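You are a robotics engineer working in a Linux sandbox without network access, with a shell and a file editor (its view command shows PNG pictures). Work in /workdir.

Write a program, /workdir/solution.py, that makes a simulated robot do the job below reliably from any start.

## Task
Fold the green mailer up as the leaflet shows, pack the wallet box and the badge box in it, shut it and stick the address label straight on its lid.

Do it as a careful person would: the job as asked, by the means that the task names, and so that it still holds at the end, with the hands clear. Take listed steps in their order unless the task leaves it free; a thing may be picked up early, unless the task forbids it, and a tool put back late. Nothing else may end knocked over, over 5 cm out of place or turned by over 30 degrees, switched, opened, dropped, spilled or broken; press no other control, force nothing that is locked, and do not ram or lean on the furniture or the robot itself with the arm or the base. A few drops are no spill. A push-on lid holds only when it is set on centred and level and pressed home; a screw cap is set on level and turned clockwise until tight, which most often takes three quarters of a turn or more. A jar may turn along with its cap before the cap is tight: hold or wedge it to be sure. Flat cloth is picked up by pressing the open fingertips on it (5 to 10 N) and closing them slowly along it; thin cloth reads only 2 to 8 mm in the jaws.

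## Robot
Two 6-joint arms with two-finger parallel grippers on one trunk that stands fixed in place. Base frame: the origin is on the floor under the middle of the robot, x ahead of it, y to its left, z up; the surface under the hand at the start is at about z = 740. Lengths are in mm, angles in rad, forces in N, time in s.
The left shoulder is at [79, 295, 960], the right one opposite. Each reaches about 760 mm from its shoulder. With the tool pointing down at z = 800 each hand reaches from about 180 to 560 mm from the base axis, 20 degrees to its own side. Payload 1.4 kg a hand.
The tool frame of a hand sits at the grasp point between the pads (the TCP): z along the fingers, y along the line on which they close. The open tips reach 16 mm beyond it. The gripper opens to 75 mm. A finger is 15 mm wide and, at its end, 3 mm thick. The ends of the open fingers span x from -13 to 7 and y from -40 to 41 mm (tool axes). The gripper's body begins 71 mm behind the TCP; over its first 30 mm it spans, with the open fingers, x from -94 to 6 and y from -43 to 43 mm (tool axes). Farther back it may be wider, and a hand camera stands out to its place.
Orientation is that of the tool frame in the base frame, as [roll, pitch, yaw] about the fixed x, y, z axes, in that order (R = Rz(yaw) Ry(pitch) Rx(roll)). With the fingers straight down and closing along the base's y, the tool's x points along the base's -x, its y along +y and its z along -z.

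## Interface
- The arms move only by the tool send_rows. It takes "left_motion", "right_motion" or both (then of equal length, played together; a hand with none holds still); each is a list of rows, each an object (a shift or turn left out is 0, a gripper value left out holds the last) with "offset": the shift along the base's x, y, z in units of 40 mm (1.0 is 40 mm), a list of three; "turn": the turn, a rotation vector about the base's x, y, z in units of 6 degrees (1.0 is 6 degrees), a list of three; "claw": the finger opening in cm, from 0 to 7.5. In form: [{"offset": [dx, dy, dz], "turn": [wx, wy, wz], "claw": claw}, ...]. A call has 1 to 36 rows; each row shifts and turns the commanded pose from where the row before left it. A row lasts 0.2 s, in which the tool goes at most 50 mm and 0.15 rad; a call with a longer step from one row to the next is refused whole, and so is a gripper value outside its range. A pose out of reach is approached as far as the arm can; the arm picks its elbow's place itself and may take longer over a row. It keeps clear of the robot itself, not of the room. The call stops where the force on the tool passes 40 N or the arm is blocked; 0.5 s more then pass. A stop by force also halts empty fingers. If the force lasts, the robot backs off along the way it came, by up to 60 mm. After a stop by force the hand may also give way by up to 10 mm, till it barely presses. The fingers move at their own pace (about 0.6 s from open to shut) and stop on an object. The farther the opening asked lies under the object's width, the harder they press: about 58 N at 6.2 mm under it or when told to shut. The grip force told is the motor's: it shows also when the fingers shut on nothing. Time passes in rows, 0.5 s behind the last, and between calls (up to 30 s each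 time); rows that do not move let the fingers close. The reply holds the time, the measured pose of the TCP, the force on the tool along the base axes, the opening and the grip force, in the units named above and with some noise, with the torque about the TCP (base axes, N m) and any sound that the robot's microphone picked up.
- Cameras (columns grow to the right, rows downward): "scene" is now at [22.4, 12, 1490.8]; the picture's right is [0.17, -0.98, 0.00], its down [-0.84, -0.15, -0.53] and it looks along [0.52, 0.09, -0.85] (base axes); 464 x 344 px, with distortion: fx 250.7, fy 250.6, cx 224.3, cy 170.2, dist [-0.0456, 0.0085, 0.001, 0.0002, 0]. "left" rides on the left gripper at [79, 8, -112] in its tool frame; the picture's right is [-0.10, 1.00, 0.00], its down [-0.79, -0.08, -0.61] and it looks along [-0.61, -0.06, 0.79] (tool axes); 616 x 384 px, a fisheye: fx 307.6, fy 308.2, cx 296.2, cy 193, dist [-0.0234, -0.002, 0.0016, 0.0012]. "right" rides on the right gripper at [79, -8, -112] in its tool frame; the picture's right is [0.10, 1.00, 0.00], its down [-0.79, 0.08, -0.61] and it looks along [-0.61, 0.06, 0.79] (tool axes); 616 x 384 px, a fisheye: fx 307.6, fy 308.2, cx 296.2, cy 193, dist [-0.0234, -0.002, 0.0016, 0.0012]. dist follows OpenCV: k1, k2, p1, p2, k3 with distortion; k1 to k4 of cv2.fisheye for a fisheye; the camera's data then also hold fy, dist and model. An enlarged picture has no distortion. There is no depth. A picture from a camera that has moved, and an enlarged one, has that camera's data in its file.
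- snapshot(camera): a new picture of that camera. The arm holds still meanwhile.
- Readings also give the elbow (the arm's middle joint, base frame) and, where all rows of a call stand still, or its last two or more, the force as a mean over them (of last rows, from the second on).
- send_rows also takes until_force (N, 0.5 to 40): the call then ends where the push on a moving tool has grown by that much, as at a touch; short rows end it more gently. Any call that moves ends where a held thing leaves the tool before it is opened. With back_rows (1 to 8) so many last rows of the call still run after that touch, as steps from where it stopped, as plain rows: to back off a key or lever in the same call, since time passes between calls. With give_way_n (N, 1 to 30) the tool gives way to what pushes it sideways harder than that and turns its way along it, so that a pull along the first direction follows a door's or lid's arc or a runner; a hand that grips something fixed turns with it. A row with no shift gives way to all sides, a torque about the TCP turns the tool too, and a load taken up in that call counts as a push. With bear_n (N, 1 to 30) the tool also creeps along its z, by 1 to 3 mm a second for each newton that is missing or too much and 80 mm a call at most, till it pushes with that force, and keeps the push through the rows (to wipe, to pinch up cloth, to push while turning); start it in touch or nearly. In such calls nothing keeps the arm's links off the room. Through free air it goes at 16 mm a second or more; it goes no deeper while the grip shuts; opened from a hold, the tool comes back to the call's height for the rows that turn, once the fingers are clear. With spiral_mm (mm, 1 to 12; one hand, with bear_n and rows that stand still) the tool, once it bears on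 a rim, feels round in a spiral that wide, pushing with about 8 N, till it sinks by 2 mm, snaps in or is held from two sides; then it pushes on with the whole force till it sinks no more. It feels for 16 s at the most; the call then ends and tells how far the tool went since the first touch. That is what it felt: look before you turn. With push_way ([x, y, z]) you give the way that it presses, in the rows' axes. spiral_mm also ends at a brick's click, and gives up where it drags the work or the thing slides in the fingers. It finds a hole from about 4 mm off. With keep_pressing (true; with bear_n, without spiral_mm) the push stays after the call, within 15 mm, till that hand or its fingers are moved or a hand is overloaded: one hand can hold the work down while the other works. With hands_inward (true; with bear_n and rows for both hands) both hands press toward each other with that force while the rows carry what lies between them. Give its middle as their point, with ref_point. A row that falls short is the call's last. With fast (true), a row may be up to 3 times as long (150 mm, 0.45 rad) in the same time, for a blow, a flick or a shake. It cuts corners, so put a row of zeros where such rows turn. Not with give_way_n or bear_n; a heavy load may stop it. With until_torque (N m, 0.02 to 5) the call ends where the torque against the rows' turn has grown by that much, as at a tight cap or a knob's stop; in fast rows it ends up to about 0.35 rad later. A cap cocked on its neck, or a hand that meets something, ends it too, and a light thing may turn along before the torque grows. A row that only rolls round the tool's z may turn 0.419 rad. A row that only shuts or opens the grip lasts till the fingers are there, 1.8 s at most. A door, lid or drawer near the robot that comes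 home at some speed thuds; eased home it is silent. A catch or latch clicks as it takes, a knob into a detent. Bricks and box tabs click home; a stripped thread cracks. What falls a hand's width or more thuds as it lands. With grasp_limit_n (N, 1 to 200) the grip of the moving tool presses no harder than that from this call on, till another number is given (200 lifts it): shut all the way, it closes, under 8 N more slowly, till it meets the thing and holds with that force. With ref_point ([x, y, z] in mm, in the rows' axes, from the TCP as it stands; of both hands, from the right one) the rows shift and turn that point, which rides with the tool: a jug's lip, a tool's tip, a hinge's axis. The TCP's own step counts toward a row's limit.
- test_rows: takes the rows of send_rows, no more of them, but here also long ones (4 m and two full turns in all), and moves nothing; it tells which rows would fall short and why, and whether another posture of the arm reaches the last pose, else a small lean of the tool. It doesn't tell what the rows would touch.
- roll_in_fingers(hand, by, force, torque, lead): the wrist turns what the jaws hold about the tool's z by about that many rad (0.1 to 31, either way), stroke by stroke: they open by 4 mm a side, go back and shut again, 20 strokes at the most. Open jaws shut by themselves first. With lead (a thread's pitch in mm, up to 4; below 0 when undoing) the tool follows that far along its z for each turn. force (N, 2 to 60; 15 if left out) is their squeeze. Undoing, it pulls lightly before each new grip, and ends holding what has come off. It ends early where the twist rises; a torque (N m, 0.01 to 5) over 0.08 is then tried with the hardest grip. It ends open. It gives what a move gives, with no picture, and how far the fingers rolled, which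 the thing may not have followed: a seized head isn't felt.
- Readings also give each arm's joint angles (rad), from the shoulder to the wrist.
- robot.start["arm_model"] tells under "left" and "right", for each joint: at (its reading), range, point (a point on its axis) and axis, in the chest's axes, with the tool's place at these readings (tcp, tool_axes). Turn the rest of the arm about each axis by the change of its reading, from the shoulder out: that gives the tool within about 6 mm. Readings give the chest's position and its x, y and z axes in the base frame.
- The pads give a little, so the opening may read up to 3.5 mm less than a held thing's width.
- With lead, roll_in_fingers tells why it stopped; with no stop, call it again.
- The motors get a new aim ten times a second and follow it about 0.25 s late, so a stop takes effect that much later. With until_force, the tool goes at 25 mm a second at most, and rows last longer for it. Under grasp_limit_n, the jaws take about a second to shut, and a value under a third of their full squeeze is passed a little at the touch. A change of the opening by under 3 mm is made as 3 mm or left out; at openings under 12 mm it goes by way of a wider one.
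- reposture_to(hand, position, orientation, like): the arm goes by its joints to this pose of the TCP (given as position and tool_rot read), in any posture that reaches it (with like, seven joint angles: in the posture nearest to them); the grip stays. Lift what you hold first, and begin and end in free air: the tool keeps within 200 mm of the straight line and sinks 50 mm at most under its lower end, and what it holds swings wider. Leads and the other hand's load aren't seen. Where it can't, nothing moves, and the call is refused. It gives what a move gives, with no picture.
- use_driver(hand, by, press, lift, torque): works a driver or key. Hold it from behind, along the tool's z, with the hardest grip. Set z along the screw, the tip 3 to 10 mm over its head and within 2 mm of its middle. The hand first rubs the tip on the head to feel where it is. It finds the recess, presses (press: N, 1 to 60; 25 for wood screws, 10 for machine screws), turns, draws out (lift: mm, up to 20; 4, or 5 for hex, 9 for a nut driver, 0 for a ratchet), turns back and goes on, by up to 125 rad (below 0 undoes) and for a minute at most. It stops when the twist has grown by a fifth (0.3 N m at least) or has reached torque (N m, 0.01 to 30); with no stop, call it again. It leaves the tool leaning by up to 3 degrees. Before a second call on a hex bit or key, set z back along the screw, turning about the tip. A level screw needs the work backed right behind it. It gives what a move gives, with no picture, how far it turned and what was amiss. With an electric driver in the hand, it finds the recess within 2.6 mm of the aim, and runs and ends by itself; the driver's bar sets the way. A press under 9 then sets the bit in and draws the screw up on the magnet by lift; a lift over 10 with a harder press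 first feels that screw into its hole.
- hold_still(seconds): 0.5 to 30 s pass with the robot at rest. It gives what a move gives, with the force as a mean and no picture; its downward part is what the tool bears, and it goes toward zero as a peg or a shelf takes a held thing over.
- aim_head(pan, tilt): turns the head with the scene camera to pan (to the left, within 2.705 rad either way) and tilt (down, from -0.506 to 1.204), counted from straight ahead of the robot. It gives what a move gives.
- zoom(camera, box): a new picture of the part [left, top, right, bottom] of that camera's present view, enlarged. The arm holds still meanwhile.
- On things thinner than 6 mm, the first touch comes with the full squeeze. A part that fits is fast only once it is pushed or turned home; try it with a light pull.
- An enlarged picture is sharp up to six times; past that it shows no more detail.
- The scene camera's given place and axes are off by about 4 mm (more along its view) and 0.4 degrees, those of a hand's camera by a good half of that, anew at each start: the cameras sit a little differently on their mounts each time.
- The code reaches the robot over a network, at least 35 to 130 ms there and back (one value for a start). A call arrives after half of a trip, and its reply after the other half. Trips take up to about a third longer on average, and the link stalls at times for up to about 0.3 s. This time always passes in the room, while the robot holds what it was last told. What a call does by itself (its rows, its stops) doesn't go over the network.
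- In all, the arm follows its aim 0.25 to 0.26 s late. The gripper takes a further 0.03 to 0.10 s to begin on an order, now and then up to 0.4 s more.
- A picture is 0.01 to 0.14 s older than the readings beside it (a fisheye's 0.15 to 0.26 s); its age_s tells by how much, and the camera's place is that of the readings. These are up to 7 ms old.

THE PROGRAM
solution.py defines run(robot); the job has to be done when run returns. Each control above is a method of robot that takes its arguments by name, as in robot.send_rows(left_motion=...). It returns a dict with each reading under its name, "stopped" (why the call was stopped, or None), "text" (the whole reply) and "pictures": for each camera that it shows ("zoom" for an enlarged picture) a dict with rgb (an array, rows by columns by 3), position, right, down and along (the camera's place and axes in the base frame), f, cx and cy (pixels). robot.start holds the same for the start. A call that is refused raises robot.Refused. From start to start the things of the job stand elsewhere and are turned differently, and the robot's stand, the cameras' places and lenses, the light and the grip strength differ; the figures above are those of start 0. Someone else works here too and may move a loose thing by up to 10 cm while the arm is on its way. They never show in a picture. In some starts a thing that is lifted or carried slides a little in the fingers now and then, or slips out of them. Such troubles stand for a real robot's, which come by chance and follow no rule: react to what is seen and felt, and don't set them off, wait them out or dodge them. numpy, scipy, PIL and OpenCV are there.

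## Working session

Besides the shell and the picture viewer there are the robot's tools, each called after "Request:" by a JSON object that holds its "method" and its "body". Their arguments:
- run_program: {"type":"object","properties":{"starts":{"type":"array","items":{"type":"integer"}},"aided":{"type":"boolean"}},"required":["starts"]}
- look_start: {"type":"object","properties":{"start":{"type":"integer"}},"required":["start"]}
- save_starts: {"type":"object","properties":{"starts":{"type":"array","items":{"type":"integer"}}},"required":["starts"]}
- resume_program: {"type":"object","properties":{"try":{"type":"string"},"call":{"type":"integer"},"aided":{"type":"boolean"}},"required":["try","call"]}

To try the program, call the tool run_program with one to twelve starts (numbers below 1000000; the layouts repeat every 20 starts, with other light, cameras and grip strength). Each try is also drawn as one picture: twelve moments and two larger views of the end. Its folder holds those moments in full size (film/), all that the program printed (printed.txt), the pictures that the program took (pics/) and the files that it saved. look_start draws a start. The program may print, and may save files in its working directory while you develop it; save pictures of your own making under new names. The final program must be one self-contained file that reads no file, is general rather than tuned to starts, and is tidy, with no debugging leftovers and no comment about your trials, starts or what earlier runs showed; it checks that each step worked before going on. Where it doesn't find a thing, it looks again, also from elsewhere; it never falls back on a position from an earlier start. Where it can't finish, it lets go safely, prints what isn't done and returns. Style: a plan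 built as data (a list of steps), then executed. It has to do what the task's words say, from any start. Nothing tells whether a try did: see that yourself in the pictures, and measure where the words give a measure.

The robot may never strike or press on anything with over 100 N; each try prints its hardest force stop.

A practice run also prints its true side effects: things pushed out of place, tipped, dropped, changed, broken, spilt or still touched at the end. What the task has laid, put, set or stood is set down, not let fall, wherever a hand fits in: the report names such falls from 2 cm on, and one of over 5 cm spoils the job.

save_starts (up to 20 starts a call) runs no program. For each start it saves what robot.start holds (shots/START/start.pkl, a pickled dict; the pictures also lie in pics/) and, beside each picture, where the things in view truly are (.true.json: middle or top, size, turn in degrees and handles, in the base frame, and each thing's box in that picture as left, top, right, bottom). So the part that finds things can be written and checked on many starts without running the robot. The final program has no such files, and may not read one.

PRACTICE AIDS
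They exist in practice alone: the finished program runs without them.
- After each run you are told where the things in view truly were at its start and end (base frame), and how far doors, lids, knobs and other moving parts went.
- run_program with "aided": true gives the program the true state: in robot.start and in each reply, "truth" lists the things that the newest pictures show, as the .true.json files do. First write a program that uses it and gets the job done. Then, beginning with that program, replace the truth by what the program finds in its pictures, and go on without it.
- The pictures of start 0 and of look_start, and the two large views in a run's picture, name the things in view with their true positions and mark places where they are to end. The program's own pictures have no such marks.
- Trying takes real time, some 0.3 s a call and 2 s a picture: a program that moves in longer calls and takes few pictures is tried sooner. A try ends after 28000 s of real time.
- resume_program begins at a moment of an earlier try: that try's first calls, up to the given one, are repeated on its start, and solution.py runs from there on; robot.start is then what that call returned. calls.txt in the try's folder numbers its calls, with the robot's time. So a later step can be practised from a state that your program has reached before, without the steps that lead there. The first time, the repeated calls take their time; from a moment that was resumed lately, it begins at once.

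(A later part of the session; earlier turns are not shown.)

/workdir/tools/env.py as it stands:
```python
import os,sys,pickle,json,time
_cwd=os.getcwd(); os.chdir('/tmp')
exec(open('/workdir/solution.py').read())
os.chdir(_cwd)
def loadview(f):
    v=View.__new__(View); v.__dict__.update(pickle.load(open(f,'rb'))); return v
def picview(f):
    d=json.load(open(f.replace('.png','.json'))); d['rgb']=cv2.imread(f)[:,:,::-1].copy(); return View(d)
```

```bash
cd /workdir && cat dev/c_model.py dev/c_sight.py; cat /tmp/v1.py
```

```text
# ---------------------------------------------------------------- the mailer in space

def mailer_panels():
    """Each panel's parent, outline on the flat blank, and a point on and the way across its crease."""
    def box(x0, x1, y0, y1):
        return [(x0, y0), (x1, y0), (x1, y1), (x0, y1)]

    panels = {
        "base": (None, box(-83.1, 83.1, -51.5, 51.5), (0, 0), (0, 1)),
        "front wall": ("base", box(-80, 80, -110.3, -51.5), (0, -51.5), (0, -1)),
        "back wall": ("base", box(-80, 80, 51.5, 111), (0, 51.5), (0, 1)),
        "lid": ("back wall", box(-72, 72, 111, 210.5), (0, 111), (0, 1)),
        "flap": ("lid", [(-67.5, 210.5), (67.5, 210.5), (67.5, 248), (61, 258), (50, 262), (-50, 262), (-61, 258),
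                         (-67.5, 248)], (0, 210.5), (0, 1))}
    ear = [(79.8, 54.5), (127.3, 55.5), (127.3, 92.7), (102.5, 107), (79.8, 108.4)]
    right_half = {
        "front ear": ("front wall", [(x, -y) for x, y in ear[::-1]], (79.8, -80)),
        "back ear": ("back wall", ear, (79.8, 80)),
        "outer wall": ("base", box(83.1, 142.3, -52.7, 52.7), (83.1, 0)),
        "wall top": ("outer wall", box(142.3, 149.1, -50, 50), (142.3, 0)),
        "inner wall": ("wall top", [(149.1, -48.5), (206, -45.7), (206, 45.7), (149.1, 48.5)], (149.1, 0)),
        "wing": ("lid", [(71.5, 113), (86, 116), (100, 126), (121.7, 155), (121.7, 185.3), (71.5, 203)], (71.5, 160))}
    for side, way in (("left", -1), ("right", 1)):
        for name, (parent, outline, (x, y)) in right_half.items():
            panels[f"{side} {name}"] = (parent if parent in panels else f"{side} {parent}",
                                        [(way * a, b) for a, b in outline[::way]], (way * x, y), (way, 0))
    return {name: (parent, np.array(outline, float), np.array([*at, CARD / 2]), np.array([*out, 0.0]))
            for name, (parent, outline, at, out) in panels.items()}


PANELS = mailer_panels()
WAY = {"left": -1, "right": 1}


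class Solid:
    """A convex outline with a thickness: from low to high along the z of its frame."""

    def __init__(self, name, frame, outline, low, high):
        self.name, self.frame, self.outline, self.low, self.high = name, frame, np.array(outline, float), low, high
        edges = np.roll(self.outline, -1, 0) - self.outline
        normals = np.c_[unit(edges[:, ::-1] * (1, -1)), np.zeros(len(edges))]
        planes = np.vstack([normals, UP]) @ frame[:3, :3].T
        offsets = np.r_[(normals[:, :2] * self.outline).sum(1), (low + high) / 2] + planes @ frame[:3, 3]
        self.planes, self.offsets = planes.astype(np.float32), offsets.astype(np.float32)[:, None]

    def corners(self):
        return carry(self.frame, [(x, y, z) for z in (self.low, self.high) for x, y in self.outline])

    def distance(self, points):
        """How far points lie outside it (roughly, near its corners)."""
        d = self.planes @ np.reshape(points, (-1, 3)).T - self.offsets
        aside, over = d[:-1].max(0), np.abs(d[-1]) - (self.high - self.low) / 2
        outside = np.sqrt(np.maximum(aside, 0) ** 2 + np.maximum(over, 0) ** 2)
        return (outside + np.minimum(np.maximum(aside, over), 0)).reshape(np.shape(points)[:-1])


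def block(name, frame, size, low=0.0):
    x, y = size[0] / 2, size[1] / 2
    return Solid(name, frame, [(-x, -y), (x, -y), (x, y), (-x, y)], low, size[2])


class Mailer:
    """Where the mailer lies and how far (degrees) each crease is folded."""

    def __init__(self, place, angles=None):
        self.place, self.angles = place, {name: 0.0 for name in PANELS} | (angles or {})
        self.frames = {None: place}
        for name, (parent, _, at, out) in PANELS.items():
            self.frames[name] = self.frames[parent] @ about(at, np.cross(out, UP), self.angles[name])

    def folded(self, angles):
        return Mailer(self.place, self.angles | angles)

    def moved(self, place):
        return Mailer(place, self.angles)

    def at(self, panel, x, y, z=CARD / 2):
        """Where a point of the flat blank is now."""
        return carry(self.frames[panel], (x, y, z))

    def way(self, direction, panel="base"):
        return np.asarray(direction, float) @ self.frames[panel][:3, :3].T

    def solids(self):
        return [Solid(name, self.frames[name], outline, 0, CARD) for name, (_, outline, _, _) in PANELS.items()]


# ---------------------------------------------------------------- keeping clear

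def hand_balls():
    """Balls (x, y, z, radius) in the tool frame that fill one shut finger, and those that fill the rest of a hand."""
    finger = []
    for z in (15, 8, 0, -9, -20, -32, -45):
        radius = np.interp(z, (-45, -5, 16), (11, 3, 1.25))
        low, high = np.interp(z, (-45, -20, 16), (-70, -38, -4)) + 1.4 * radius, 7 - radius
        finger += [(x, radius, z, radius) for x in np.linspace(low, high, int((high - low) / 14) + 2)]
    body = [(x, y, -72, 17) for x in (-9, -44, -78) for y in (-28, 0, 28)]
    body += [(-44, 0, -105, 31), (-44, 0, -135, 31), (-44, 0, -166, 36), (8, 0, -122, 10), (32, 0, -122, 10),
             (56, 0, -122, 10), (84, 0, -121, 22)]
    return np.array(finger), np.array(body, float)


FINGER, BODY = hand_balls()
FINGERS = 2 * len(FINGER)
ARM_RADII = np.array([35, 40, 36, 36, 38, 48, 42, 42])
RADII = np.r_[FINGER[:, 3], FINGER[:, 3], BODY[:, 3], ARM_RADII]
# The gap wanted around each ball: small near the fingertips, which are meant to touch things.
WANTED = np.r_[np.tile(0.2 * np.linalg.norm(FINGER[:, :3] - TIP, axis=1), 2).clip(0, 10),
               [12] * len(BODY), [15] * len(ARM_RADII)]
TOP = block("table", pose(), (4000, 4000, TABLE))
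ROBOT = [block("robot", pose((0, 0, 0)), (312, 860, 905), low=850)] + \
        [block("robot", pose((60, y, 0)), (90, 90, 1000), low=880) for y in (-300, 300)]
COARSE = np.r_[0:FINGERS:3, FINGERS:len(RADII)]
AMPLE = 1.5


def balls(arm, tools, width):
    """The middles of the balls that fill an arm, for tool poses and an opening."""
    own = np.vstack([(FINGER[:, :3] + (0, width / 2, 0)) * (1, way, 1) for way in (1, -1)] + [BODY[:, :3]])
    root, elbow, knuckle, _, motor = np.moveaxis(arm.forward(arm.solve(tools)[0])[1], -2, 0)
    links = [motor] + [knuckle + (elbow - knuckle) * t for t in np.linspace(0, 1, 5)]
    links += [elbow + (root - elbow) * t for t in (0.3, 0.6)]
    return np.concatenate([carry(tools, own), np.stack(links, -2)], -2)


def filling(arm, tools, width=0.0):
    """Balls (x, y, z, radius) that fill an arm in all of some poses."""
    points = balls(arm, tools, width)[..., COARSE, :].reshape(-1, 3)
    return np.c_[points, np.resize(RADII[COARSE], len(points))]


def ease(arm, tools, width, solids, touched=(), tips=False, other=None):
    """How easily an arm takes tool poses: 1 where joints and gaps have the room wanted, below 0 where they lack it.

    The fingers may meet the solids named in touched, and with tips their ends may meet anything.
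    other is the other arm's filling."""
    shape, tools = tools.shape[:-2], tools.reshape(-1, 4, 4)
    score = np.minimum(arm.solve(tools)[1] / 0.2, AMPLE)
    left = np.flatnonzero(score > -0.5)
    points = np.swapaxes(balls(arm, tools[left], width), 0, 1).astype(np.float32)
    wanted = WANTED if tips else np.maximum(WANTED, 10)
    for solid in [TOP, *ROBOT, *solids]:
        counted = wanted > 1.5
        counted[:FINGERS] &= solid.name not in touched
        counted[-2:] &= solid.name != "robot"
        gaps = solid.distance(points[counted]) - RADII[counted, None]
        found = (gaps / (20 if solid.name == "robot" else wanted[counted, None])).min(0)
        score[left] = np.minimum(score[left], found)
        if tips and (found < -0.5).any():
            left, points = left[found > -0.5], points[:, found > -0.5]
    if other is not None and len(left):
        mine = points[COARSE]
        near = other[cdist(other[:, :3], mine[:, ::20].reshape(-1, 3)).min(1) < 150]
        if len(near):
            apart = (cdist(near[:, :3], mine.reshape(-1, 3)) - near[:, 3:]).min(0).reshape(mine.shape[:2])
            score[left] = np.minimum(score[left], ((apart - RADII[COARSE, None]).min(0) - 8) / 16)
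    return score.reshape(shape)


def all_rotations(steepest=80):
    """Tool rotations, evenly spread, that lean from straight down by at most so many degrees."""
    rots = []
    for lean in range(0, steepest + 1, 10):
        for heading in np.linspace(0, 360, max(1, round(30 * np.sin(np.radians(lean)))), endpoint=False):
            rots += list(turn(UP, heading) @ turn((0, 1, 0), lean) @ turn(UP, np.arange(0, 360, 20) - heading)
                         @ pointing())
    return np.array(rots)


def thread(scores, rots, step=25):
    """The best chain of rotations, one for each row of scores, with no turn over step degrees between two rows."""
    usable = np.flatnonzero(scores.max(0) > min(0, scores.max(1).min() - 0.1))
    scores, flat_rots = scores[:, usable], rots[usable].reshape(-1, 9).astype(np.float32)
    turns = np.degrees(np.arccos(np.clip((flat_rots @ flat_rots.T - 1) / 2, -1, 1)))
    turns = np.where(turns > step, 1e4, turns * 0.004)
    costs, trail = np.exp(-3 * scores.clip(-2)), []
    total = costs[0]
    for cost in costs[1:]:
        options = total[:, None] + turns
        trail.append(options.argmin(0))
        total = options.min(0) + cost
    chain = [total.argmin()]
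    for back in trail[::-1]:
        chain.insert(0, back[chain[0]])
    return usable[chain], scores[np.arange(len(chain)), chain].min()


# ---------------------------------------------------------------- seeing how the mailer is folded

HINGES = list(PANELS)[1:]


def panel_faces(name):
    """The faces of a panel, anticlockwise from outside, and whether each is green: cut edges are brown."""
    outline = PANELS[name][1]
    creases = [(at[:2], out[:2]) for other, (parent, _, at, out) in PANELS.items() if parent and name in (other, parent)]
    faces = [([(*p, CARD) for p in outline], 1), ([(*p, 0) for p in outline[::-1]], 1)]
    for a, b in zip(outline, np.roll(outline, -1, 0)):
        creased = any(abs((a - at) @ out) + abs((b - at) @ out) < 3 for at, out in creases)
        faces.append(([(*a, 0), (*b, 0), (*b, CARD), (*a, CARD)], int(creased)))
    return [(list(PANELS).index(name), corners + corners[-1:] * (8 - len(corners)), green) for corners, green in faces]


OWNERS, CORNERS, GREEN = map(np.array, zip(*[face for name in PANELS for face in panel_faces(name)]))


def green_share(view):
    """For each pixel, how surely it shows the green card."""
    image = view.colours(0.5)
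    lead = (image[..., 1] - image[..., ::2].max(-1)) / (image.sum(-1) + 15)
    full = np.median(lead[lead > 0.04]) if (lead > 0.04).any() else 0.12
    return np.clip((lead / full - 0.1) / 0.6, 0, 1).astype(np.float32)


def draw(view, mailer):
    """Where an enlarged picture would show the mailer's green."""
    frames = inv(view.pose) @ np.array([mailer.frames[name] for name in PANELS])
    corners = carry(frames[OWNERS], CORNERS)
    normals = np.cross(corners[:, 1] - corners[:, 0], corners[:, 2] - corners[:, 1])
    offsets = (normals * corners[:, 0]).sum(1)
    at = corners[..., :2] / corners[..., 2:] * view.focal + view.centre
    size = view.rgb.shape[1::-1]
    low, high = np.clip(at.min(1), 0, size).astype(int), np.clip(at.max(1) + 2, 0, size).astype(int)
    u, v = [((np.arange(n) - c) / f).astype(np.float32) for n, c, f in zip(size, view.centre, view.focal)]
    nearness, green = np.zeros((2, *size[::-1]), np.float32)
    for i in np.flatnonzero((offsets < 0) & (high > low).all(1)):
        (left, top), (right, bottom) = low[i], high[i]
        inside = np.zeros((bottom - top, right - left), np.uint8)
        cv2.fillConvexPoly(inside, np.round((at[i] - low[i]) * 16).astype(np.int32), 1, shift=4)
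        a, b, c = (normals[i] / offsets[i]).tolist()
        near = np.minimum(a * u[left:right] + (b * v[top:bottom, None] + c), 1 / corners[i, :, 2].min(), dtype=np.float32)
        shown = (inside > 0) & (near > nearness[top:bottom, left:right])
        np.copyto(nearness[top:bottom, left:right], near, where=shown)
        np.copyto(green[top:bottom, left:right], GREEN[i], where=shown)
    return green


class Fit:
    """Matches the mailer's model to an enlarged picture. A state is x, y, yaw and the angle of each crease."""

    STEPS = np.r_[0.6, 0.6, 0.25, [0.5 if name in ("back wall", "lid") else 1.0 for name in HINGES]]

    def __init__(self, view, expected, unsure):
        self.view, self.seen = view, green_share(view)
        self.expected = self.state(expected)
        self.spread = np.r_[200, 200, 60, [50 if name in unsure else 4 for name in HINGES]]

    @staticmethod
    def state(mailer):
        return np.r_[mailer.place[:2, 3], yaw_of(mailer.place), [mailer.angles[name] for name in HINGES]]

    @staticmethod
    def mailer(state):
        return Mailer(flat(*state[:3]), dict(zip(HINGES, state[3:])))

    def misfit(self, state, blur):
        wrong = cv2.GaussianBlur(draw(self.view, self.mailer(state)) - self.seen, (0, 0), blur)
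        every = max(1, int(blur))
        return wrong[::every, ::every].ravel() * every * 0.45

    def cost(self, state):
        wrong = self.misfit(state, 1.0)
        return wrong @ wrong + 8 * np.log1p(((state - self.expected) / self.spread) ** 2 / 8).sum()

    def refine(self, state, free, blurs):
        state = state.copy()
        for blur in blurs:
            probes = np.diag(self.STEPS * blur)[free]
            jac = np.array([(self.misfit(state + d, blur) - self.misfit(state - d, blur)) / (2 * d.sum()) for d in probes])
            for _ in range(3):
                off = ((state - self.expected) / self.spread)[free]
                pull = 1 / (1 + off**2 / 8) / self.spread[free] ** 2
                change = np.linalg.solve(jac @ jac.T + np.diag(pull + 0.1 / probes.sum(1) ** 2),
                                         -jac @ self.misfit(state, blur) - pull * off * self.spread[free])
                state[free] += change
                state[3:] = state[3:].clip(-5, 145)
        return state

    def sweep(self, state, index):
        """The best state that differs from this one in a single crease."""
        angles = np.r_[state[index], np.arange(0, 125, 3.0)]
        return min((np.r_[state[:index], angle, state[index + 1:]] for angle in angles), key=self.cost)

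    def best(self, guesses):
        place, every = np.arange(3), np.arange(len(self.expected))
        unsure = [i for i in every[3:] if self.spread[i] > 10]
        state = min((self.refine(self.state(guess), place, (12, 6, 3)) for guess in guesses), key=self.cost)
        for swept in (unsure, unsure, every[3:]):
            for index in swept:
                state = self.sweep(state, index)
            state = min(state, self.refine(state, every, (3, 1.5)), key=self.cost)
        return self.mailer(state), (self.misfit(state, 1.0) ** 2).sum() / 0.45**2 / self.seen.sum()
exec(open('/workdir/tools/env.py').read())
short=lambda n:''.join(w[0] for w in n.split()).upper()
def show(m): return ' '.join(f"{short(n)}={a:.0f}" for n,a in m.angles.items() if abs(a)>1.5)+f' {m.place[:2,3].round(1)} {yaw_of(m.place):.1f}'
def overlay(v,m):
    im=v.rgb.copy(); g=draw(v,m); s=green_share(v); d=np.stack([g,s,g],-1)*255
    return np.hstack([im,d.astype(np.uint8)])
cases=[('041_start14/wing0',('left wing',),'FW23 LW21'),('041_start14/lid0',('back wall',),'FW23 BW39 LW20'),('035_start14/back',('back wall',),'BW78 LW41'),('032_start14/front',('front wall','back wall'),'FW81'),('038_start14/rb',('right back ear','back wall'),'FW20 BW63 RBE87 LW41'),('041_start14/back0',('back wall',),'FW23 BW39 LW20')]
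out=[]
for f,unsure,true in cases:
    v=loadview(f'/workdir/runs/{f}.view'); m=Mailer(*v.mailer); t=time.time()
    g=m.moved(nudged(m.place,np.r_[12,-9,0,0,0,0.1]))
    r,bad=Fit(v,g,unsure).best([g]); print(f,true,'| model',show(m),'\n    fit',show(r),round(bad,3),round(time.time()-t,1)); out.append(overlay(v,r))
cv2.imwrite('/tmp/m.png',np.vstack([np.hstack(out[i:i+2]) for i in range(0,len(out),2)])[:,:,::-1])
```

```bash
cd /workdir && cat dev/d_hands.py dev/e_fold.py
```

```text
# ---------------------------------------------------------------- the hands at work

ROTATIONS = all_rotations()
OTHER = {"left": "right", "right": "left"}
ENOUGH = 0.05


class Stage(NamedTuple):
    """A moment of a push: where the fingertips are, the way they push, and the mailer's shape then."""
    tip: np.ndarray
    way: np.ndarray
    mailer: Mailer
    touched: tuple = ()
    fit: object = None


class Hands:
    """Finds poses and ways for the hands that keep clear of what is on the table."""

    def __init__(self, rig, mailer):
        self.rig, self.arms, self.mailer, self.things = rig, rig.arms, mailer, {}

    def solids(self, mailer=None):
        return (mailer or self.mailer).solids() + list(self.things.values())

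    def filled(self, side):
        arm = self.arms[side]
        return filling(arm, arm.aim, arm.width)

    def home(self, side):
        return hand((290, 410 * self.arms[side].sign, 960))

    def travel(self, side, goal, claw=0.0):
        """Through free air to a pose, by way of poses above the start and the goal if need be."""
        arm = self.arms[side]
        stops = [arm.aim, goal, self.home(side)]
        for end in (arm.aim, goal):
            stops += [raised(end, h) for h in (40, 90, 160)] + [end @ pose((0, 0, -d)) for d in (40, 90)]
            stops += [pose(d) @ end for d in ((0, 80 * arm.sign, 30), (-60, 0, 50), (0, 130 * arm.sign, 120))]
        stops += [hand((x, y * arm.sign, z), (lean, -lean * arm.sign, -1), (-1, arm.sign, 0))
                  for x, y, z, lean in ((300, 220, 920, 0.2), (330, 120, 1000, 0.6), (430, 280, 920, 0.5))]
        q, room = arm.solve(np.array(stops))
        q = q[(room > 0.08) | (np.arange(len(q)) < 2)]
        first, second = np.triu_indices(len(q), 1)
        tools = arm.forward(np.linspace(q[first], q[second], 12, axis=1))[0]
        scores = np.minimum(*[ease(arm, tools, width, self.solids(), other=self.filled(OTHER[side]))
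                              for width in (claw, arm.width)])
        lengths = np.linalg.norm(np.diff(carry(tools, TIP), axis=1), axis=-1).sum(1)
        lengths += 60 * np.abs(q[first] - q[second]).max(1)
        costs = np.zeros((len(q), len(q)))
        costs[first, second] = 40 + lengths * (1 + 30 * np.exp(-4 * scores.clip(-2)).mean(1))
        before, route = dijkstra(costs, directed=False, indices=1, return_predecessors=True)[1], [0]
        while route[-1] != 1:
            route.append(before[route[-1]])
        marks = []
        for a, b in zip(q[route], q[route[1:]]):
            count = int(np.abs(b - a).max() / 0.085) + 2
            marks += [Mark(tool) for tool in arm.forward(np.linspace(a, b, count)[1:])[0]]
        marks[len(marks) // 3] = marks[len(marks) // 3]._replace(claw=claw)
        arm.load = np.zeros(6)
        self.rig.move({side: marks + [Mark(goal)]}, step=45)
        arm.learn_friction()

    def draw_back(self, *sides):
        for side in sides or SIDES:
            if np.linalg.norm(gap(self.arms[side].aim, self.home(side))[:3]) > 30:
                self.travel(side, self.home(side))

    def clear(self):
        """Let go of the mailer and take both hands out of the way."""
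        for side in sorted(SIDES, key=lambda side: np.linalg.norm(self.arms[side].wanted)):
            arm = self.arms[side]
            for _ in range(3):
                try:
                    if arm.tip()[2] < TABLE + 150 and (arm.adrift or np.linalg.norm(arm.wanted) > 0.5):
                        claw = arm.width + 15 if arm.adrift and 1.5 < arm.width < 60 else None
                        self.rig.move({side: [Mark(arm.tool(), claw, rows=3), arm.tool() @ pose((0, 0, -30))]}, step=12)
                    self.draw_back(side)
                    break
                except Trouble:
                    continue
        for side in SIDES:
            if self.arms[side].adrift:
                self.rig.anchor(side)

    def rate(self, side, paths, widths, shapes=None, touched=(), other=None):
        """The least ease along each of several paths (paths by moments)."""
        scores = np.minimum(self.arms[side].solve(paths)[1].min(1) / 0.2, AMPLE)
        for i, width in enumerate(np.broadcast_to(widths, paths.shape[1])):
            left = scores > -0.3
            scores[left] = np.minimum(scores[left], ease(
                self.arms[side], paths[left, i], width, self.solids(shapes and shapes[i]), touched, True, other))
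        return scores

    def lay_out(self, side, stages, other=None):
        """Poses in which the shut fingertips go through the stages, and the least ease among them."""
        tools, scores = [], []
        for stage in stages:
            reach = np.abs(stage.way @ ROTATIONS[:, :, :2]) @ (5.5, 2.5)
            tools.append(holding(ROTATIONS, TIP, stage.tip - reach[:, None] * stage.way))
            fits = np.minimum(stage.fit(ROTATIONS), AMPLE) if stage.fit else np.full(len(ROTATIONS), AMPLE)
            fits[fits > -0.5] = np.minimum(fits[fits > -0.5], ease(
                self.arms[side], tools[-1][fits > -0.5], 0, self.solids(stage.mailer), stage.touched, True, other))
            scores.append(fits)
        chain, least = thread(np.array(scores), ROTATIONS)
        return np.array(tools)[np.arange(len(chain)), chain], least

    def find_hold(self, side, spots, shapes, other, width=0):
        """The best pose in which to press on one of some spots of the blank, and its ease.

        With a width, the two fingertips press side by side, so that the blank can't turn about them."""
        rots = ROTATIONS[ROTATIONS[:, 2, 2] < -0.45]
        if width:
            rots = np.concatenate([self.mailer.place[:3, :3] @ turn((1, 0, 0), np.arange(-40, 41, 10))
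                                   @ pointing(face=(0, way, 0)) for way in (1, -1)])
        tools = np.concatenate([hand_on(rots, self.mailer.at("base", x, y, CARD)) for x, y in spots])
        arm = self.arms[side]
        scores = np.minimum(ease(arm, raised(tools, 25), width, self.solids(), tips=True),
                            ease(arm, tools, width, [], tips=True, other=other))
        for shape in shapes:
            left = scores > -0.3
            scores[left] = np.minimum(scores[left], ease(arm, tools[left], width, self.solids(shape), ("base",), True))
        best = (np.minimum(scores, 1) - 0.4 * tools[:, 2, 2] - 0.04 * np.repeat(np.arange(len(spots)), len(rots))).argmax()
        return Mark(tools[best], width), scores[best]

    def press(self, side, hold, force=24.0):
        """Set the fingertips down and bear on them."""
        tool = hold.tool
        force = min(force, self.arms[side].strongest(tool, -UP))
        self.travel(side, raised(tool, 25), hold.claw)
        self.rig.move({side: [raised(tool, 6), Mark(tool, force=-2 * UP, rows=2),
                              Mark(tool, force=-force * UP, rows=5)]}, step=8)

    def let_go(self, side, height=25):
        arm = self.arms[side]
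        self.rig.move({side: [Mark(arm.tool(), rows=2), raised(arm.tool(), height)]}, step=12)


def hand_on(rots, place):
    """Poses in which the shut fingertips rest on a level surface at a place."""
    return holding(rots, TIP, place + (np.abs(rots[..., 2, :2]) @ (5.5, 2.5))[..., None] * UP)


# ---------------------------------------------------------------- folding

def need(score, what):
    if score < ENOUGH:
        raise Trouble(f"there is no room to {what}")


def reach_of(panel):
    """How far a panel reaches from its crease."""
    _, outline, at, out = PANELS[panel]
    return ((outline - at[:2]) @ out[:2]).max()


class Straddle:
    """The jaws set across a crease. Places are given outward from the crease and above the table."""

    def __init__(self, mailer, panel, station, lean, face):
        _, _, at, out = PANELS[panel]
        along = np.cross(out, UP)
        self.rot = mailer.place[:3, :3] @ turn(out, lean) @ pointing(face=face * along)
        self.foot, self.out = carry(mailer.place, at * (1, 1, 0) + station * np.abs(along)), mailer.way(out)
        self.inner, self.reach = -np.sign(self.rot[:, 1] @ self.out), reach_of(panel)

    def tool(self, outward, height, roll, width):
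        """The pose with the inner fingertip at a place and the hand rolled inward by so many degrees."""
        rot = turn(np.cross(self.out, UP), roll) @ self.rot
        place = self.foot + outward * self.out + (height + 5.5 * abs(rot[2, 0])) * UP
        return holding(rot, TIP + (0, self.inner * width / 2, 0), place)


def straddles(hands, side, panel, stations, path, shapes=None, touched=(*PANELS, "table")):
    """The ways to set the jaws across a crease, each with its ease, the best first."""
    ways = [Straddle(hands.mailer, panel, station, lean, face)
            for station in stations for lean in range(-50, 51, 10) for face in (1, -1)]
    tools, widths = np.array([[mark.tool for mark in path(way)] for way in ways]), [m.claw for m in path(ways[0])]
    scores = hands.rate(side, tools, widths, shapes, touched)
    merit = np.minimum(scores, 1.1) + [-0.6 * way.rot[2, 2] for way in ways]
    return [(merit[i], scores[i], side, ways[i]) for i in np.argsort(-merit)]


def best_straddle(hands, sides, panel, stations, path):
    _, score, side, way = max((straddles(hands, side, panel, stations, path)[0] for side in sides), key=lambda w: w[0])
    need(score, f"get under the {panel}")
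    hands.draw_back(OTHER[side])
    return side, way


BEHIND = 9


def crease_path(way, roll=30):
    return [Mark(way.tool(-BEHIND, CARD + up, r, 70), 70) for up, r in ((30, 0), (0, -3), (0, roll / 2), (0, roll), (30, roll))]


def crease(hands, side, way, roll=30):
    """Press behind the crease with one fingertip, feel for the panel's edge with the other and roll it up."""
    rig, arm = hands.rig, hands.arms[side]
    bear = -20 * UP - 3 * way.out

    def set_at(tilt, width, claw=None, rows=1, force=bear):
        return Mark(way.tool(-BEHIND, CARD, tilt, width), claw, force, rows)

    above = way.tool(-BEHIND, CARD + 8, 1, 75)
    hands.travel(side, raised(above, 20), claw=75)
    rig.move({side: [above]}, step=8)
    rig.settle(side, 2.5, 2)
    rig.move({side: [set_at(1, 75, rows=2, force=-3 * UP), set_at(1, 75, rows=4)]}, step=8)
    catches = 0
    for tilt in np.arange(0, -8, -1.5):
        width = min(arm.width + 5, 75) if catches else 75
        rig.move({side: [set_at(tilt + 1.5, width, width, 2), set_at(tilt, width, rows=2),
                         set_at(tilt, way.reach + 8, way.reach - 6, 8)]}, grasp_limit_n=6)
        catches = catches + 1 if arm.width > way.reach - 3 else 0
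        if catches == 2:
            break
    else:
        raise Trouble("the fingertip doesn't find the edge of the card")
    width = arm.width
    rig.move({side: [set_at(tilt + 2, width, 0, 3), set_at(8, width, rows=6)]
              + [set_at(r, width) for r in np.linspace(14, roll, 4)]}, step=8)
    rig.wait(7)
    rig.move({side: [Mark(arm.aim, 75, -12 * UP), set_at(roll, 75, rows=2, force=0 * UP)]
              + [way.tool(-BEHIND, CARD + 7, r, 75) for r in np.linspace(roll, 0, 4)]}, step=15)


def lift_edge(hands, panel, stations, roll=30):
    """Bend a flat panel up far enough for a finger to get under it."""
    side, way = best_straddle(hands, SIDES, panel, stations, lambda way: crease_path(way, roll))
    crease(hands, side, way, roll)
    hands.rig.move({side: [way.tool(-BEHIND, 45, 0, 75)]})
    hands.mailer = hands.mailer.folded({panel: 0.5 * roll})


def under(mailer, out, least):
    """The rule for a finger that goes in under an edge: thin side up, and leaning outward by at least so much."""
    out = mailer.way(out)

    def fit(rots):
        slope = np.degrees(np.arctan2(-rots[:, :, 2] @ out, -rots[:, 2, 2]))
        upper = np.cos(np.radians(slope))[:, None] * -out + np.sin(np.radians(slope))[:, None] * UP
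        return np.minimum(1 + (slope - least) / 8, 1 + (0.25 - np.abs((rots[:, :, 0] * upper).sum(1))) / 0.2)

    return fit


def push(hands, side, stages, spots, what, seconds=9, back=1, width=0):
    """One hand holds the base down while the other pushes through the stages, waits, and goes part of the way back."""
    holder, shapes = OTHER[side], [stage.mailer for stage in stages]
    tools, score = hands.lay_out(side, stages)
    hold, room = hands.find_hold(holder, spots, shapes, filling(hands.arms[side], tools), width)
    if room < 0.8:
        hold, room = hands.find_hold(holder, spots, shapes, np.array([[*stage.tip, 25] for stage in stages]), width)
        tools, score = hands.lay_out(side, stages, filling(hands.arms[holder], hold.tool, width))
    need(min(score, room), what)
    hold_down(hands, holder, hold)
    hands.travel(side, tools[0])
    hands.rig.move({side: [Mark(tool, force=1.5 * stage.way) for tool, stage in zip(tools[1:-back], stages[1:])]}, step=9)
    hands.rig.wait(seconds)
    hands.rig.move({side: list(tools[-back:])}, step=15)
    hands.mailer = stages[-1].mailer


def on_panel(mailer, angles, panel, x, y, off=0.0, **more):
    """The stage in which the fingertips push on a panel's outer face, or stand off from it."""
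    shape = mailer.folded(angles)
    return Stage(shape.at(panel, x, y, -off), shape.way(UP, panel), shape, **more)


def hold_down(hands, side, hold):
    """Press the mailer down with a hand, unless it does so there already."""
    arm = hands.arms[side]
    pressing = np.linalg.norm(arm.wanted) > 5
    if not pressing or np.linalg.norm(gap(arm.aim, hold.tool)) > 0.01:
        if pressing:
            hands.let_go(side)
        if ease(arm, raised(hold.tool, 25)[None], hold.claw, [], other=hands.filled(OTHER[side]))[0] < 1:
            hands.draw_back(OTHER[side])
        hands.press(side, hold)


def lift_lid(hands, side):
    """Take a wing by its faces and lift the lid off the table with it, and so the back wall."""
    m, way, wing, rig = hands.mailer, WAY[side], side + " wing", hands.rig
    shapes = [m.folded({"back wall": a, "lid": 0, wing: w})
              for a, w in ((5, 30), (20, 28), (40, 25), (60, 22), (80, 20), (58, 20), (42, 20))]
    fingers = turn(UP, way * np.arange(-30, 21, 5)) @ (-way, 0, 0)
    grasps = np.concatenate([hand((way * 96, 170, CARD / 2), fingers, face * np.cross(fingers, UP)) for face in (1, -1)])
    paths = np.stack([shape.frames[wing] @ grasps for shape in shapes], 1)
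    outside = pose(m.way((way * 34, 0, 2))) @ paths[:, :1]
    paths = np.concatenate([raised(outside, 25), outside, paths[:, :1], paths, paths[:, -1:] @ pose((0, 0, -50))], 1)
    widths = [40] * 3 + [0] * len(shapes) + [24]
    scores = hands.rate(side, paths, widths, [m] * 3 + shapes + shapes[-1:], (wing, "lid"))
    best = (np.minimum(scores, 1) + 0.5 * np.tile(np.abs(fingers[:, 0]), 2)).argmax()
    path = paths[best]
    hold, room = hands.find_hold(OTHER[side], near_middle(-way), shapes, filling(hands.arms[side], path))
    need(min(scores[best], room), "lift the lid")
    hold_down(hands, OTHER[side], hold)
    hands.travel(side, path[0], claw=40)
    lifts = [Mark(tool, force=2 * shape.way(UP, "lid")) for tool, shape in zip(path[4:-3], shapes[1:])]
    rig.move({side: [path[1], path[2], Mark(path[2], 0, rows=5), *lifts]}, step=9, grasp_limit_n=20)
    rig.wait(8)
    rig.move({side: [*path[-3:-1], Mark(path[-2], 24, rows=3), path[-1]]}, step=12)
    hands.mailer = shapes[-1]


def near_middle(way):
    return [(way * x, y) for x, y in ((10, -10), (25, -20), (35, -30), (50, -35), (62, -40))]


def on_side_wall(way):
    return [(way * x, y) for x, y in ((163, -15), (168, -25), (168, 0))]


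def raise_back(hands, side):
    """From under the lid, push the back wall over so far that it stays upright."""
    m, way = hands.mailer, WAY[side]
    start = m.angles["back wall"]
    y = np.interp(start, (35, 70), (165, 110))
    steps = [(start, 150, y, 28), (start, 100, y, 26), (start, 50, y - 4, 20), (start + 6, 50, y - 10, 3)]
    steps += [(a, 50, min(y - 10, at), 0) for a, at in ((60, 130), (80, 114), (100, 106), (120, 102), (145, 102))
              if a > start + 15]
    steps += [(115, 50, 98, 6), (83, 70, 100, 18), (83, 150, 100, 18)]
    stages = [on_panel(m, {"back wall": a}, "back wall" if y < 111 else "lid", way * x, y, off, touched=("lid",) * (off < 4))
              for a, x, y, off in steps]
    push(hands, side, stages, on_side_wall(-way), "raise the back wall", 10, back=3, width=66)


def raise_front(hands, side):
    """Push the front wall over so far that it stays upright, clear of its thumb notch and close to the holding hand."""
    m, way, wall = hands.mailer, WAY[side], "front wall"
    start, x = m.angles[wall], -way * 38
    if start < 35:
        more, height = {"touched": (wall,), "fit": under(m, (0, -1, 0), 42)}, max(7.5, start / 2)
        stages = [Stage(m.at("base", x, y, z), UP * 0, m, **more) for y, z in ((-124, 22), (-114, height), (-97, height))]
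    else:
        stages = [on_panel(m, {}, wall, x, -97, off, touched=(wall,)) for off in (18, 4)]
    stages += [on_panel(m, {wall: a}, wall, x, y, touched=(wall,) * (a < 60))
               for a, y in ((32, -99), (50, -99), (70, -98), (95, -97), (120, -97), (145, -97)) if a > start + 5]
    stages += [on_panel(m, {wall: a}, wall, x, -97, off) for a, off in ((115, 4), (83, 16))]
    spots = [(-way * x, y) for x, y in ((35, 15), (50, 15), (65, 15), (65, 28))]
    push(hands, side, stages, spots, "raise the front wall", 10, back=2)


def fold_ear(hands, side, end):
    m, ear, way, sign = hands.mailer, f"{side} {end} ear", WAY[side], -1 if end == "front" else 1
    start = m.angles[ear]
    steps = [(start, 18), (start, 2)] + [(a, 0) for a in (30, 60, 90, 115, 136) if a > start + 10] + [(110, 4), (80, 18)]
    stages = [on_panel(m, {ear: a}, ear, way * 115, sign * 70, off) for a, off in steps]
    spots = [(-way * x, y) for x in (25, 45, 5) for y in (0, -20, 20)]
    push(hands, side, stages, spots, f"fold the {ear}", back=2)


def wall_path(way):
    """Under a side wall, up with it, over its top, and down astride it: places from the outer wall's crease."""
    return [Mark(way.tool(x, z, -tilt, width), width, gradual=True) for x, z, tilt, width in WALL_PATH]


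WALL_PATH = [(140, 14, 50, 0), (125, 6, 50, 0), (108, 7, 50, 0), (95, 20, 48, 0), (77, 35, 45, 0), (47, 40, 40, 0),
             (22, 45, 35, 0), (4, 48, 30, 0), (4, 72, 25, 35), (-13, 86, 15, 62), (-35, 80, 5, 72), (-43, 62, 0, 62),
             (-35, 42, 0, 45), (-21, 28, 0, 26), (-8.5, 24, 0, 10), (-15, 24, 0, 24), (-15, 85, 0, 24)]


def close_side(hands, side):
    m, rig, holder = hands.mailer, hands.rig, OTHER[side]
    walls = [f"{side} {name}" for name in ("outer wall", "wall top", "inner wall")]
    shut = m.folded(dict.fromkeys(walls, 90))
    touched = (*walls, f"{side} front ear", f"{side} back ear", "table")
    spots = [(-WAY[side] * x, y) for x in (25, 10, 40, 55) for y in (0, -20, 20)]
    shapes, options = [m] * 7 + [shut] * (len(WALL_PATH) - 7), []
    for _, score, _, way in straddles(hands, side, walls[0], (0, -10, 10), wall_path, shapes, touched)[:6]:
        filled = np.vstack([filling(hands.arms[side], mark.tool, mark.claw) for mark in wall_path(way)[6:]])
        hold, room = hands.find_hold(holder, spots, [m], filled)
        options.append((min(score, room, 0.9), -len(options), way, hold))
        if options[-1][0] >= 0.9:
            break
    score, _, way, hold = max(options, key=lambda option: option[:2])
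    need(score, f"close the {side} side")
    marks = wall_path(way)
    hands.draw_back(side)
    hands.press(holder, hold)
    hands.travel(side, marks[0].tool)
    rig.move({side: marks[1:8]}, step=9, grasp_limit_n=25)
    rig.wait(3)
    rig.move({side: marks[8:-3] + [marks[-3]._replace(claw=0), Mark(marks[-3].tool, rows=5)]}, step=7)
    rig.wait(2)
    rig.move({side: marks[-2:]}, step=12)
    hands.let_go(holder)
    hands.mailer = shut


def drag(hands, goal):
    """Slide the mailer toward a pose with a fingertip of each hand on it."""
    start, rig = hands.mailer, hands.rig
    d = gap(start.place, goal)
    shapes = [start.moved(nudged(start.place, d * t)) for t in np.linspace(0, 1, 4)]
    rots, paths = ROTATIONS[ROTATIONS[:, 2, 2] < -0.7], {}
    for side in SIDES:
        options = np.concatenate([np.stack([hand_on(rots, shape.at("base", WAY[side] * x, y, CARD))
                                            for shape in shapes], 1) for x in (115, 60) for y in (-25, 25)])
        other = filling(hands.arms["left"], paths["left"]) if paths else None
        scores = hands.rate(side, options, 0, shapes, other=other)
        best = (np.minimum(scores, 1) - options[:, 0, 2, 2] - np.linspace(0, 0.2, len(scores))).argmax()
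        need(scores[best], "slide the mailer")
        paths[side] = options[best]
    for side in SIDES:
        hands.press(side, Mark(paths[side][0], 0), 8)
    pulls = {side: 3.5 * unit(path[-1, :3, 3] - path[0, :3, 3] + 1e-6) - 8 * UP for side, path in paths.items()}
    rig.move({side: [Mark(tool, force=pulls[side], rows=2) for tool in path] for side, path in paths.items()}, step=8)
    hands.mailer = shapes[-1]
    for side in SIDES:
        hands.let_go(side)
```

```bash
cd /workdir && cat dev/x_dev.py dev/e20.py dev/cal_dev.py dev/dbg.py tools/env.py; python3 /tmp/v1.py
```

```text
FINE=[False]
_move=Rig.move
def _logged(rig,paths,step=30.0,**o):
    fr=sys._getframe(1); tag=fr.f_code.co_name
    n=len(next(iter(paths.values())))
    groups=[{s:p[i:i+1] for s,p in paths.items()} for i in range(n)] if FINE[0] and tag not in('travel','press','let_go') else [paths]
    for g in groups:
        try: _move(rig,g,step,**o)
        finally:
            for s in g:
                if tag not in('travel','let_go','press') or np.linalg.norm(rig.arms[s].miss())>9: brief(rig,s,tag)
Rig.move=_logged
_last=['']
def brief(rig,side,tag):
    a=rig.arms[side]; F=inv(HANDS[0].mailer.place) if HANDS else np.eye(4); R=F[:3,:3]; I=lambda v:','.join(str(int(round(x))) for x in v)
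    now=set(re.sub(r'\.\d','',rig.robot.angles()).replace(', ',',').replace('] ',']').split()); d=' '.join(sorted(now-set(_last[0]))); _last[0]=now
    log(rig.robot.calls,tag[:5],side[0],I(carry(F,a.tip())),'m'+I(R@a.miss()),'f'+I(R@a.push()),f'w{a.width:.0f}',d)
import re
HANDS=[]
_need=need
def need(score,what):
    log('  need',what,round(float(score),2),'cpu',round(time.process_time(),1)); _need(score,what)
TN={n:n for n in PANELS}|{'flap':'tuck flap','left wing':'left lid wing','right wing':'right lid wing'}
def true_mailer(h,pic=None):
    """Update the model from the truth."""
    R=h.rig.robot; c0=R.calls; v=h.rig.look('scene'); t=R.truth
    def update():
        m=t['green mailer']; T=flat(m['centre'][0],m['centre'][1],m['yaw'])
        if not hasattr(h,'offset'): h.offset=h.mailer.place[:3,3]-T[:3,3]; h.dyaw=yaw_of(h.mailer.place)-m['yaw']
        ang={n:t[TN[n]]['now'] for n in PANELS if 'now' in t.get(TN[n],{}) and t[TN[n]]['call']>c0}
        h.mailer=Mailer(flat(*(T[:2,3]+h.offset[:2]),m['yaw']+h.dyaw),h.mailer.angles|ang); return ang
    update()
    z=h.rig.zoom('scene',v,np.vstack([s.corners() for s in h.mailer.solids()]),margin=10); ang=update()
    for group in (('front wall',),('back wall',),('lid','flap'),('left wing',),('right wing',),('left front ear','left back ear','left outer wall','left inner wall'),('right front ear','right back ear','right outer wall','right inner wall')):
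        miss=[n for n in group if n not in ang and (abs(h.mailer.angles[n])>2 or abs(t.get(TN[n],{}).get('now',0))>2)]
        if miss: h.rig.zoom('scene',v,np.vstack([s.corners() for s in h.mailer.solids() if s.name in miss]),margin=2); ang=update()
    short=lambda n:''.join(w[0] for w in n.split()).upper()
    log('TRUE',' '.join(f"{short(n)}={a:.0f}"+'?'*(n not in ang) for n,a in h.mailer.angles.items() if abs(a)>2),h.mailer.place[:2,3].round(),round(yaw_of(h.mailer.place)))
    if pic: z.mailer=(h.mailer.place,h.mailer.angles); keep(z,pic)
def until(h,name,panel,least,f,*a,tries=3,**k):
    for i in range(tries):
        if h.mailer.angles[panel]>=least: return
        step(h,name+str(i),f,*a,**k)
    if h.mailer.angles[panel]<least: raise SystemExit
def store(h,name): save(name,rig=h.rig,hands=h)
def resume(robot,path):
    d=restore(robot,path); rig=d['rig']
    for s,a in rig.arms.items():
        if not hasattr(a,'wanted'):
            j=a.chain(np.zeros(6))[1]; a.shoulder=np.r_[j[0,:2],j[1,2]]; a.wanted=np.zeros(3); a.claw=a.width
    for s,a in rig.arms.items(): a.adrift=getattr(a,'adrift',False); a.posture=list(robot.start[s+'_joint angles'])
    h=d.get('hands') or Hands(rig,Mailer(d['blank'])); HANDS[:]=[h]
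    h.things={n:Solid(s.name,s.frame,s.outline,s.low,s.high) for n,s in h.things.items()}; h.mailer=Mailer(h.mailer.place,h.mailer.angles)
    return h
def true_things(h):
    t=h.rig.robot.truth
    for n in ('wallet box','badge box','label feeder'):
        if n in t: x=t[n]; h.things[n]=block(n,flat(*x['centre'][:2],x['yaw']),x['size'])
def step(h,name,f,*a,fine=False,pic=False,**k):
    FINE[0]=fine; log('==',name)
    try: f(h,*a,**k)
    except Trouble as e: log('TROUBLE',e)
    FINE[0]=False
    h.clear(); true_mailer(h,name); store(h,name)
def run(robot):
  try:
    h=resume(robot,'023_start14/placed')
    step(h,'drag0',drag,flat(360,25,-80))
    until(h,'fc','front wall',18,lift_edge,'front wall',(-30,30,-45,45),45)
    until(h,'wing','left wing',14,lift_edge,'left wing',(14,),40)
    until(h,'lid','back wall',30,lift_lid,'left')
    until(h,'back','back wall',70,raise_back,'left',fine=True)
    step(h,'drag1',drag,flat(440,25,-90))
    until(h,'front','front wall',70,raise_front,'left',fine=True)
    for s in SIDES:
        for e in ('front','back'): until(h,s[0]+e[0],f'{s} {e} ear',70,fold_ear,s,e,tries=2)
  except SystemExit: log('gave up')
def park(side):
    s=1 if side=='left' else -1
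    return hand((290,s*410,950))
def tour(arm, blank):
    """Poses from which the hand's camera sees the blank."""
    out=[]
    middle=carry(blank,(0,40,0))
    base=np.degrees(np.arctan2(*(middle-arm.points[0])[1::-1]))
    for turn,steep,dist in ((0,62,270),(-70,55,230),(-35,85,240),(35,45,230),(80,70,230),(30,88,210),(0,45,200)):
        for shift in (0,40,80,120):
            a=np.radians(base+turn*arm.sign); e=np.radians(steep)
            look=np.array([np.cos(a)*np.cos(e),np.sin(a)*np.cos(e),-np.sin(e)])
            target=middle+unit((arm.points[0]-middle)*[1,1,0])*shift
            ee=e+np.radians(24)
            along=np.array([np.cos(a)*np.cos(ee),np.sin(a)*np.cos(ee),-np.sin(ee)])
            t=hand((0,0,0),along,(-np.cos(a)*np.sin(ee),-np.sin(a)*np.sin(ee),-np.cos(ee)))
            t[:3,3]+=target-look*dist-(t@arm.mount)[:3,3]
            t[2,3]+=max(0,TABLE+60-carry(t,TIP)[2])
            q,room=arm.solve(t)
            if room>0.15 and t[0,3]>220: out.append(t); break
    return out
def calibrate(robot):
    rig=Rig(Spy(robot)); t0=time.process_time()
    rig.move({s:[Mark(park(s),0)] for s in SIDES})
    rig.note(rig.robot.aim_head(pan=0.1,tilt=1.0))
    scene=rig.look('scene'); blank=spot_blank(scene); log(blank[:3,3],yaw_of(blank),rig.robot.angles(),time.process_time()-t0)
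    close=rig.zoom('scene',scene,carry(blank,rim(OUTLINE)[0]))
    cam,_=sight_blank(close,blank,2); blank=level(close.pose@inv(cam)); log(blank[:3,3],yaw_of(blank),(close.pose@inv(cam))[:3,2:])
    cal=Calibration(rig,blank)
    for side in SIDES:
        arm=rig.arms[side]
        for t in tour(arm,cal.blank):
            rig.move({side:[t]},step=40); arm.learn_friction(); state(rig,side,'tour')
            v=rig.look(side); before=v.pose; ok=cal.add(side,v)
            log(ok, 'innov',gap(before,cal.blank@cal.sightings[-1][3])*[1,1,1,57,57,57],'blank',cal.blank[:3,3],round(yaw_of(cal.blank),1),np.degrees(arm.errors[:6]),arm.errors[10:13],round(time.process_time()-t0,1))
        rig.move({side:[raised(arm.aim,40),park(side)]},step=40); state(rig,side,'park')
        log('lag',np.degrees(arm.lag))
    blank=cal.blank
    rig.scene_error=blank@cam@inv(close.pose)
    log('scene',gap(close.pose,blank@cam)*[1,1,1,57,57,57])
    save('cal',rig=rig,blank=blank)
    return rig,blank


# ---------------------------------------------------------------- development only
import sys, pickle, time, traceback
np.set_printoptions(precision=1, suppress=True, linewidth=200)
LOG = open('log.txt', 'w', buffering=1)
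def log(*a):
    print(*a, file=LOG)
class Spy:
    def __init__(s, robot, calls=0):
        s._r = robot; s.start = robot.start; s.Refused = robot.Refused; s.calls = calls; s.truth = {}; s.last = {}
        s.eat(robot.start)
    def eat(s, r):
        for t in r.get('truth') or []: s.truth[t['name'].replace('green mailer ', '')] = dict(t, call=s.calls)
        s.last = r
    def __getattr__(s, name):
        f = getattr(s._r, name)
        def g(**kw):
            r = f(**kw); s.calls += 1; s.eat(r)
            extra = [l for l in r['text'].split('\n') if any(w in l for w in ('sound', 'heard', 'click', 'reach', 'stopped', 'thud', 'left the'))]
            if extra: log('   !', s.calls, extra)
            return r
        return g
    def angles(s):
        short = lambda n: ''.join(w[0] for w in n.split()).upper() if n != 'left outer wall' or True else n
        out = ' '.join(f"{short(n)}={t['now']:.1f}" for n, t in sorted(s.truth.items()) if 'now' in t and t['call'] == s.calls and abs(t['now']) > 0.3)
        m = s.truth.get('green mailer')
        return out + (f" M={m['centre']} {m['yaw']} t{m['tilt']}" if m else '')
def state(rig, side, tag='', frame=None):
    a = rig.arms[side]; F = np.eye(4) if frame is None else inv(frame); R = F[:3, :3]
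    log(f'[{rig.robot.calls}]', tag, side[0], 'tip', carry(F, a.tip()), 'miss', R @ a.miss(), 'push', R @ a.push(), f'w{a.width:.0f}', rig.robot.angles())
import types
_m = types.ModuleType('sol'); sys.modules['sol'] = _m
def _register():
    for k, v in list(globals().items()):
        if isinstance(v, type) and v.__module__ in (__name__, 'sol', 'builtins') and k not in ('Spy',) and not k.startswith('_'):
            try: v.__module__ = 'sol'; setattr(_m, k, v)
            except TypeError: pass
def save(name, **things):
    _register()
    rig = things['rig']; robot = rig.robot; rig.robot = None
    pickle.dump(dict(things, calls=robot.calls), open(name + '.pkl', 'wb')); rig.robot = robot
    log('saved', name, 'at call', robot.calls)
def restore(robot, path):
    _register()
    d = pickle.load(open('/workdir/runs/' + path + '.pkl', 'rb'))
    d['rig'].robot = Spy(robot, d['calls'])
    return d
def keep(view, name):
    cv2.imwrite(name + '.png', view.rgb[:, :, ::-1])
    pickle.dump({k: v for k, v in view.__dict__.items()}, open(name + '.view', 'wb'))
import os,sys,pickle,json,time
_cwd=os.getcwd(); os.chdir('/tmp')
exec(open('/workdir/solution.py').read())
os.chdir(_cwd)
def loadview(f):
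    v=View.__new__(View); v.__dict__.update(pickle.load(open(f,'rb'))); return v
def picview(f):
    d=json.load(open(f.replace('.png','.json'))); d['rgb']=cv2.imread(f)[:,:,::-1].copy(); return View(d)
041_start14/wing0 FW23 LW21 | model FW=22 LW=22 [374.4  26.5] -80.3 
    fit FW=22 LBE=-3 LW=21 RFE=3 RBE=-2 [373.8  27.1] -80.9 0.006 3.3
041_start14/lid0 FW23 BW39 LW20 | model FW=22 BW=42 LW=21 [374.4  26.5] -81.3 
    fit FW=21 BW=39 LIW=3 LW=20 RFE=3 [374.   27.1] -81.2 0.024 3.1
035_start14/back BW78 LW41 | model BW=78 LW=41 [369.4  22.5] -91.3 
    fit BW=76 L=3 F=2 LFE=4 LBE=-2 LW=42 RFE=3 [367.3  22.5] -91.6 0.006 3.6
032_start14/front FW81 | model FW=81 [440.4  27.5] -89.3 
    fit FW=81 LBE=-3 LOW=-2 RBE=-3 [440.3  27.1] -89.6 0.052 3.7
038_start14/rb FW20 BW63 RBE87 LW41 | model FW=20 BW=63 LW=41 RBE=87 [479.4  23.5] -115.3 
    fit FW=19 BW=64 L=-4 F=-3 LBE=-3 LW=39 RBE=85 [479.   22.7] -115.8 0.07 4.1
041_start14/back0 FW23 BW39 LW20 | model FW=22 BW=83 LW=22 [345.4  25.5] -69.3 
    fit FW=22 BW=39 LBE=3 LOW=-2 LWT=3 LW=22 RFE=3 [343.9  26.4] -69.2 0.005 3.5
```

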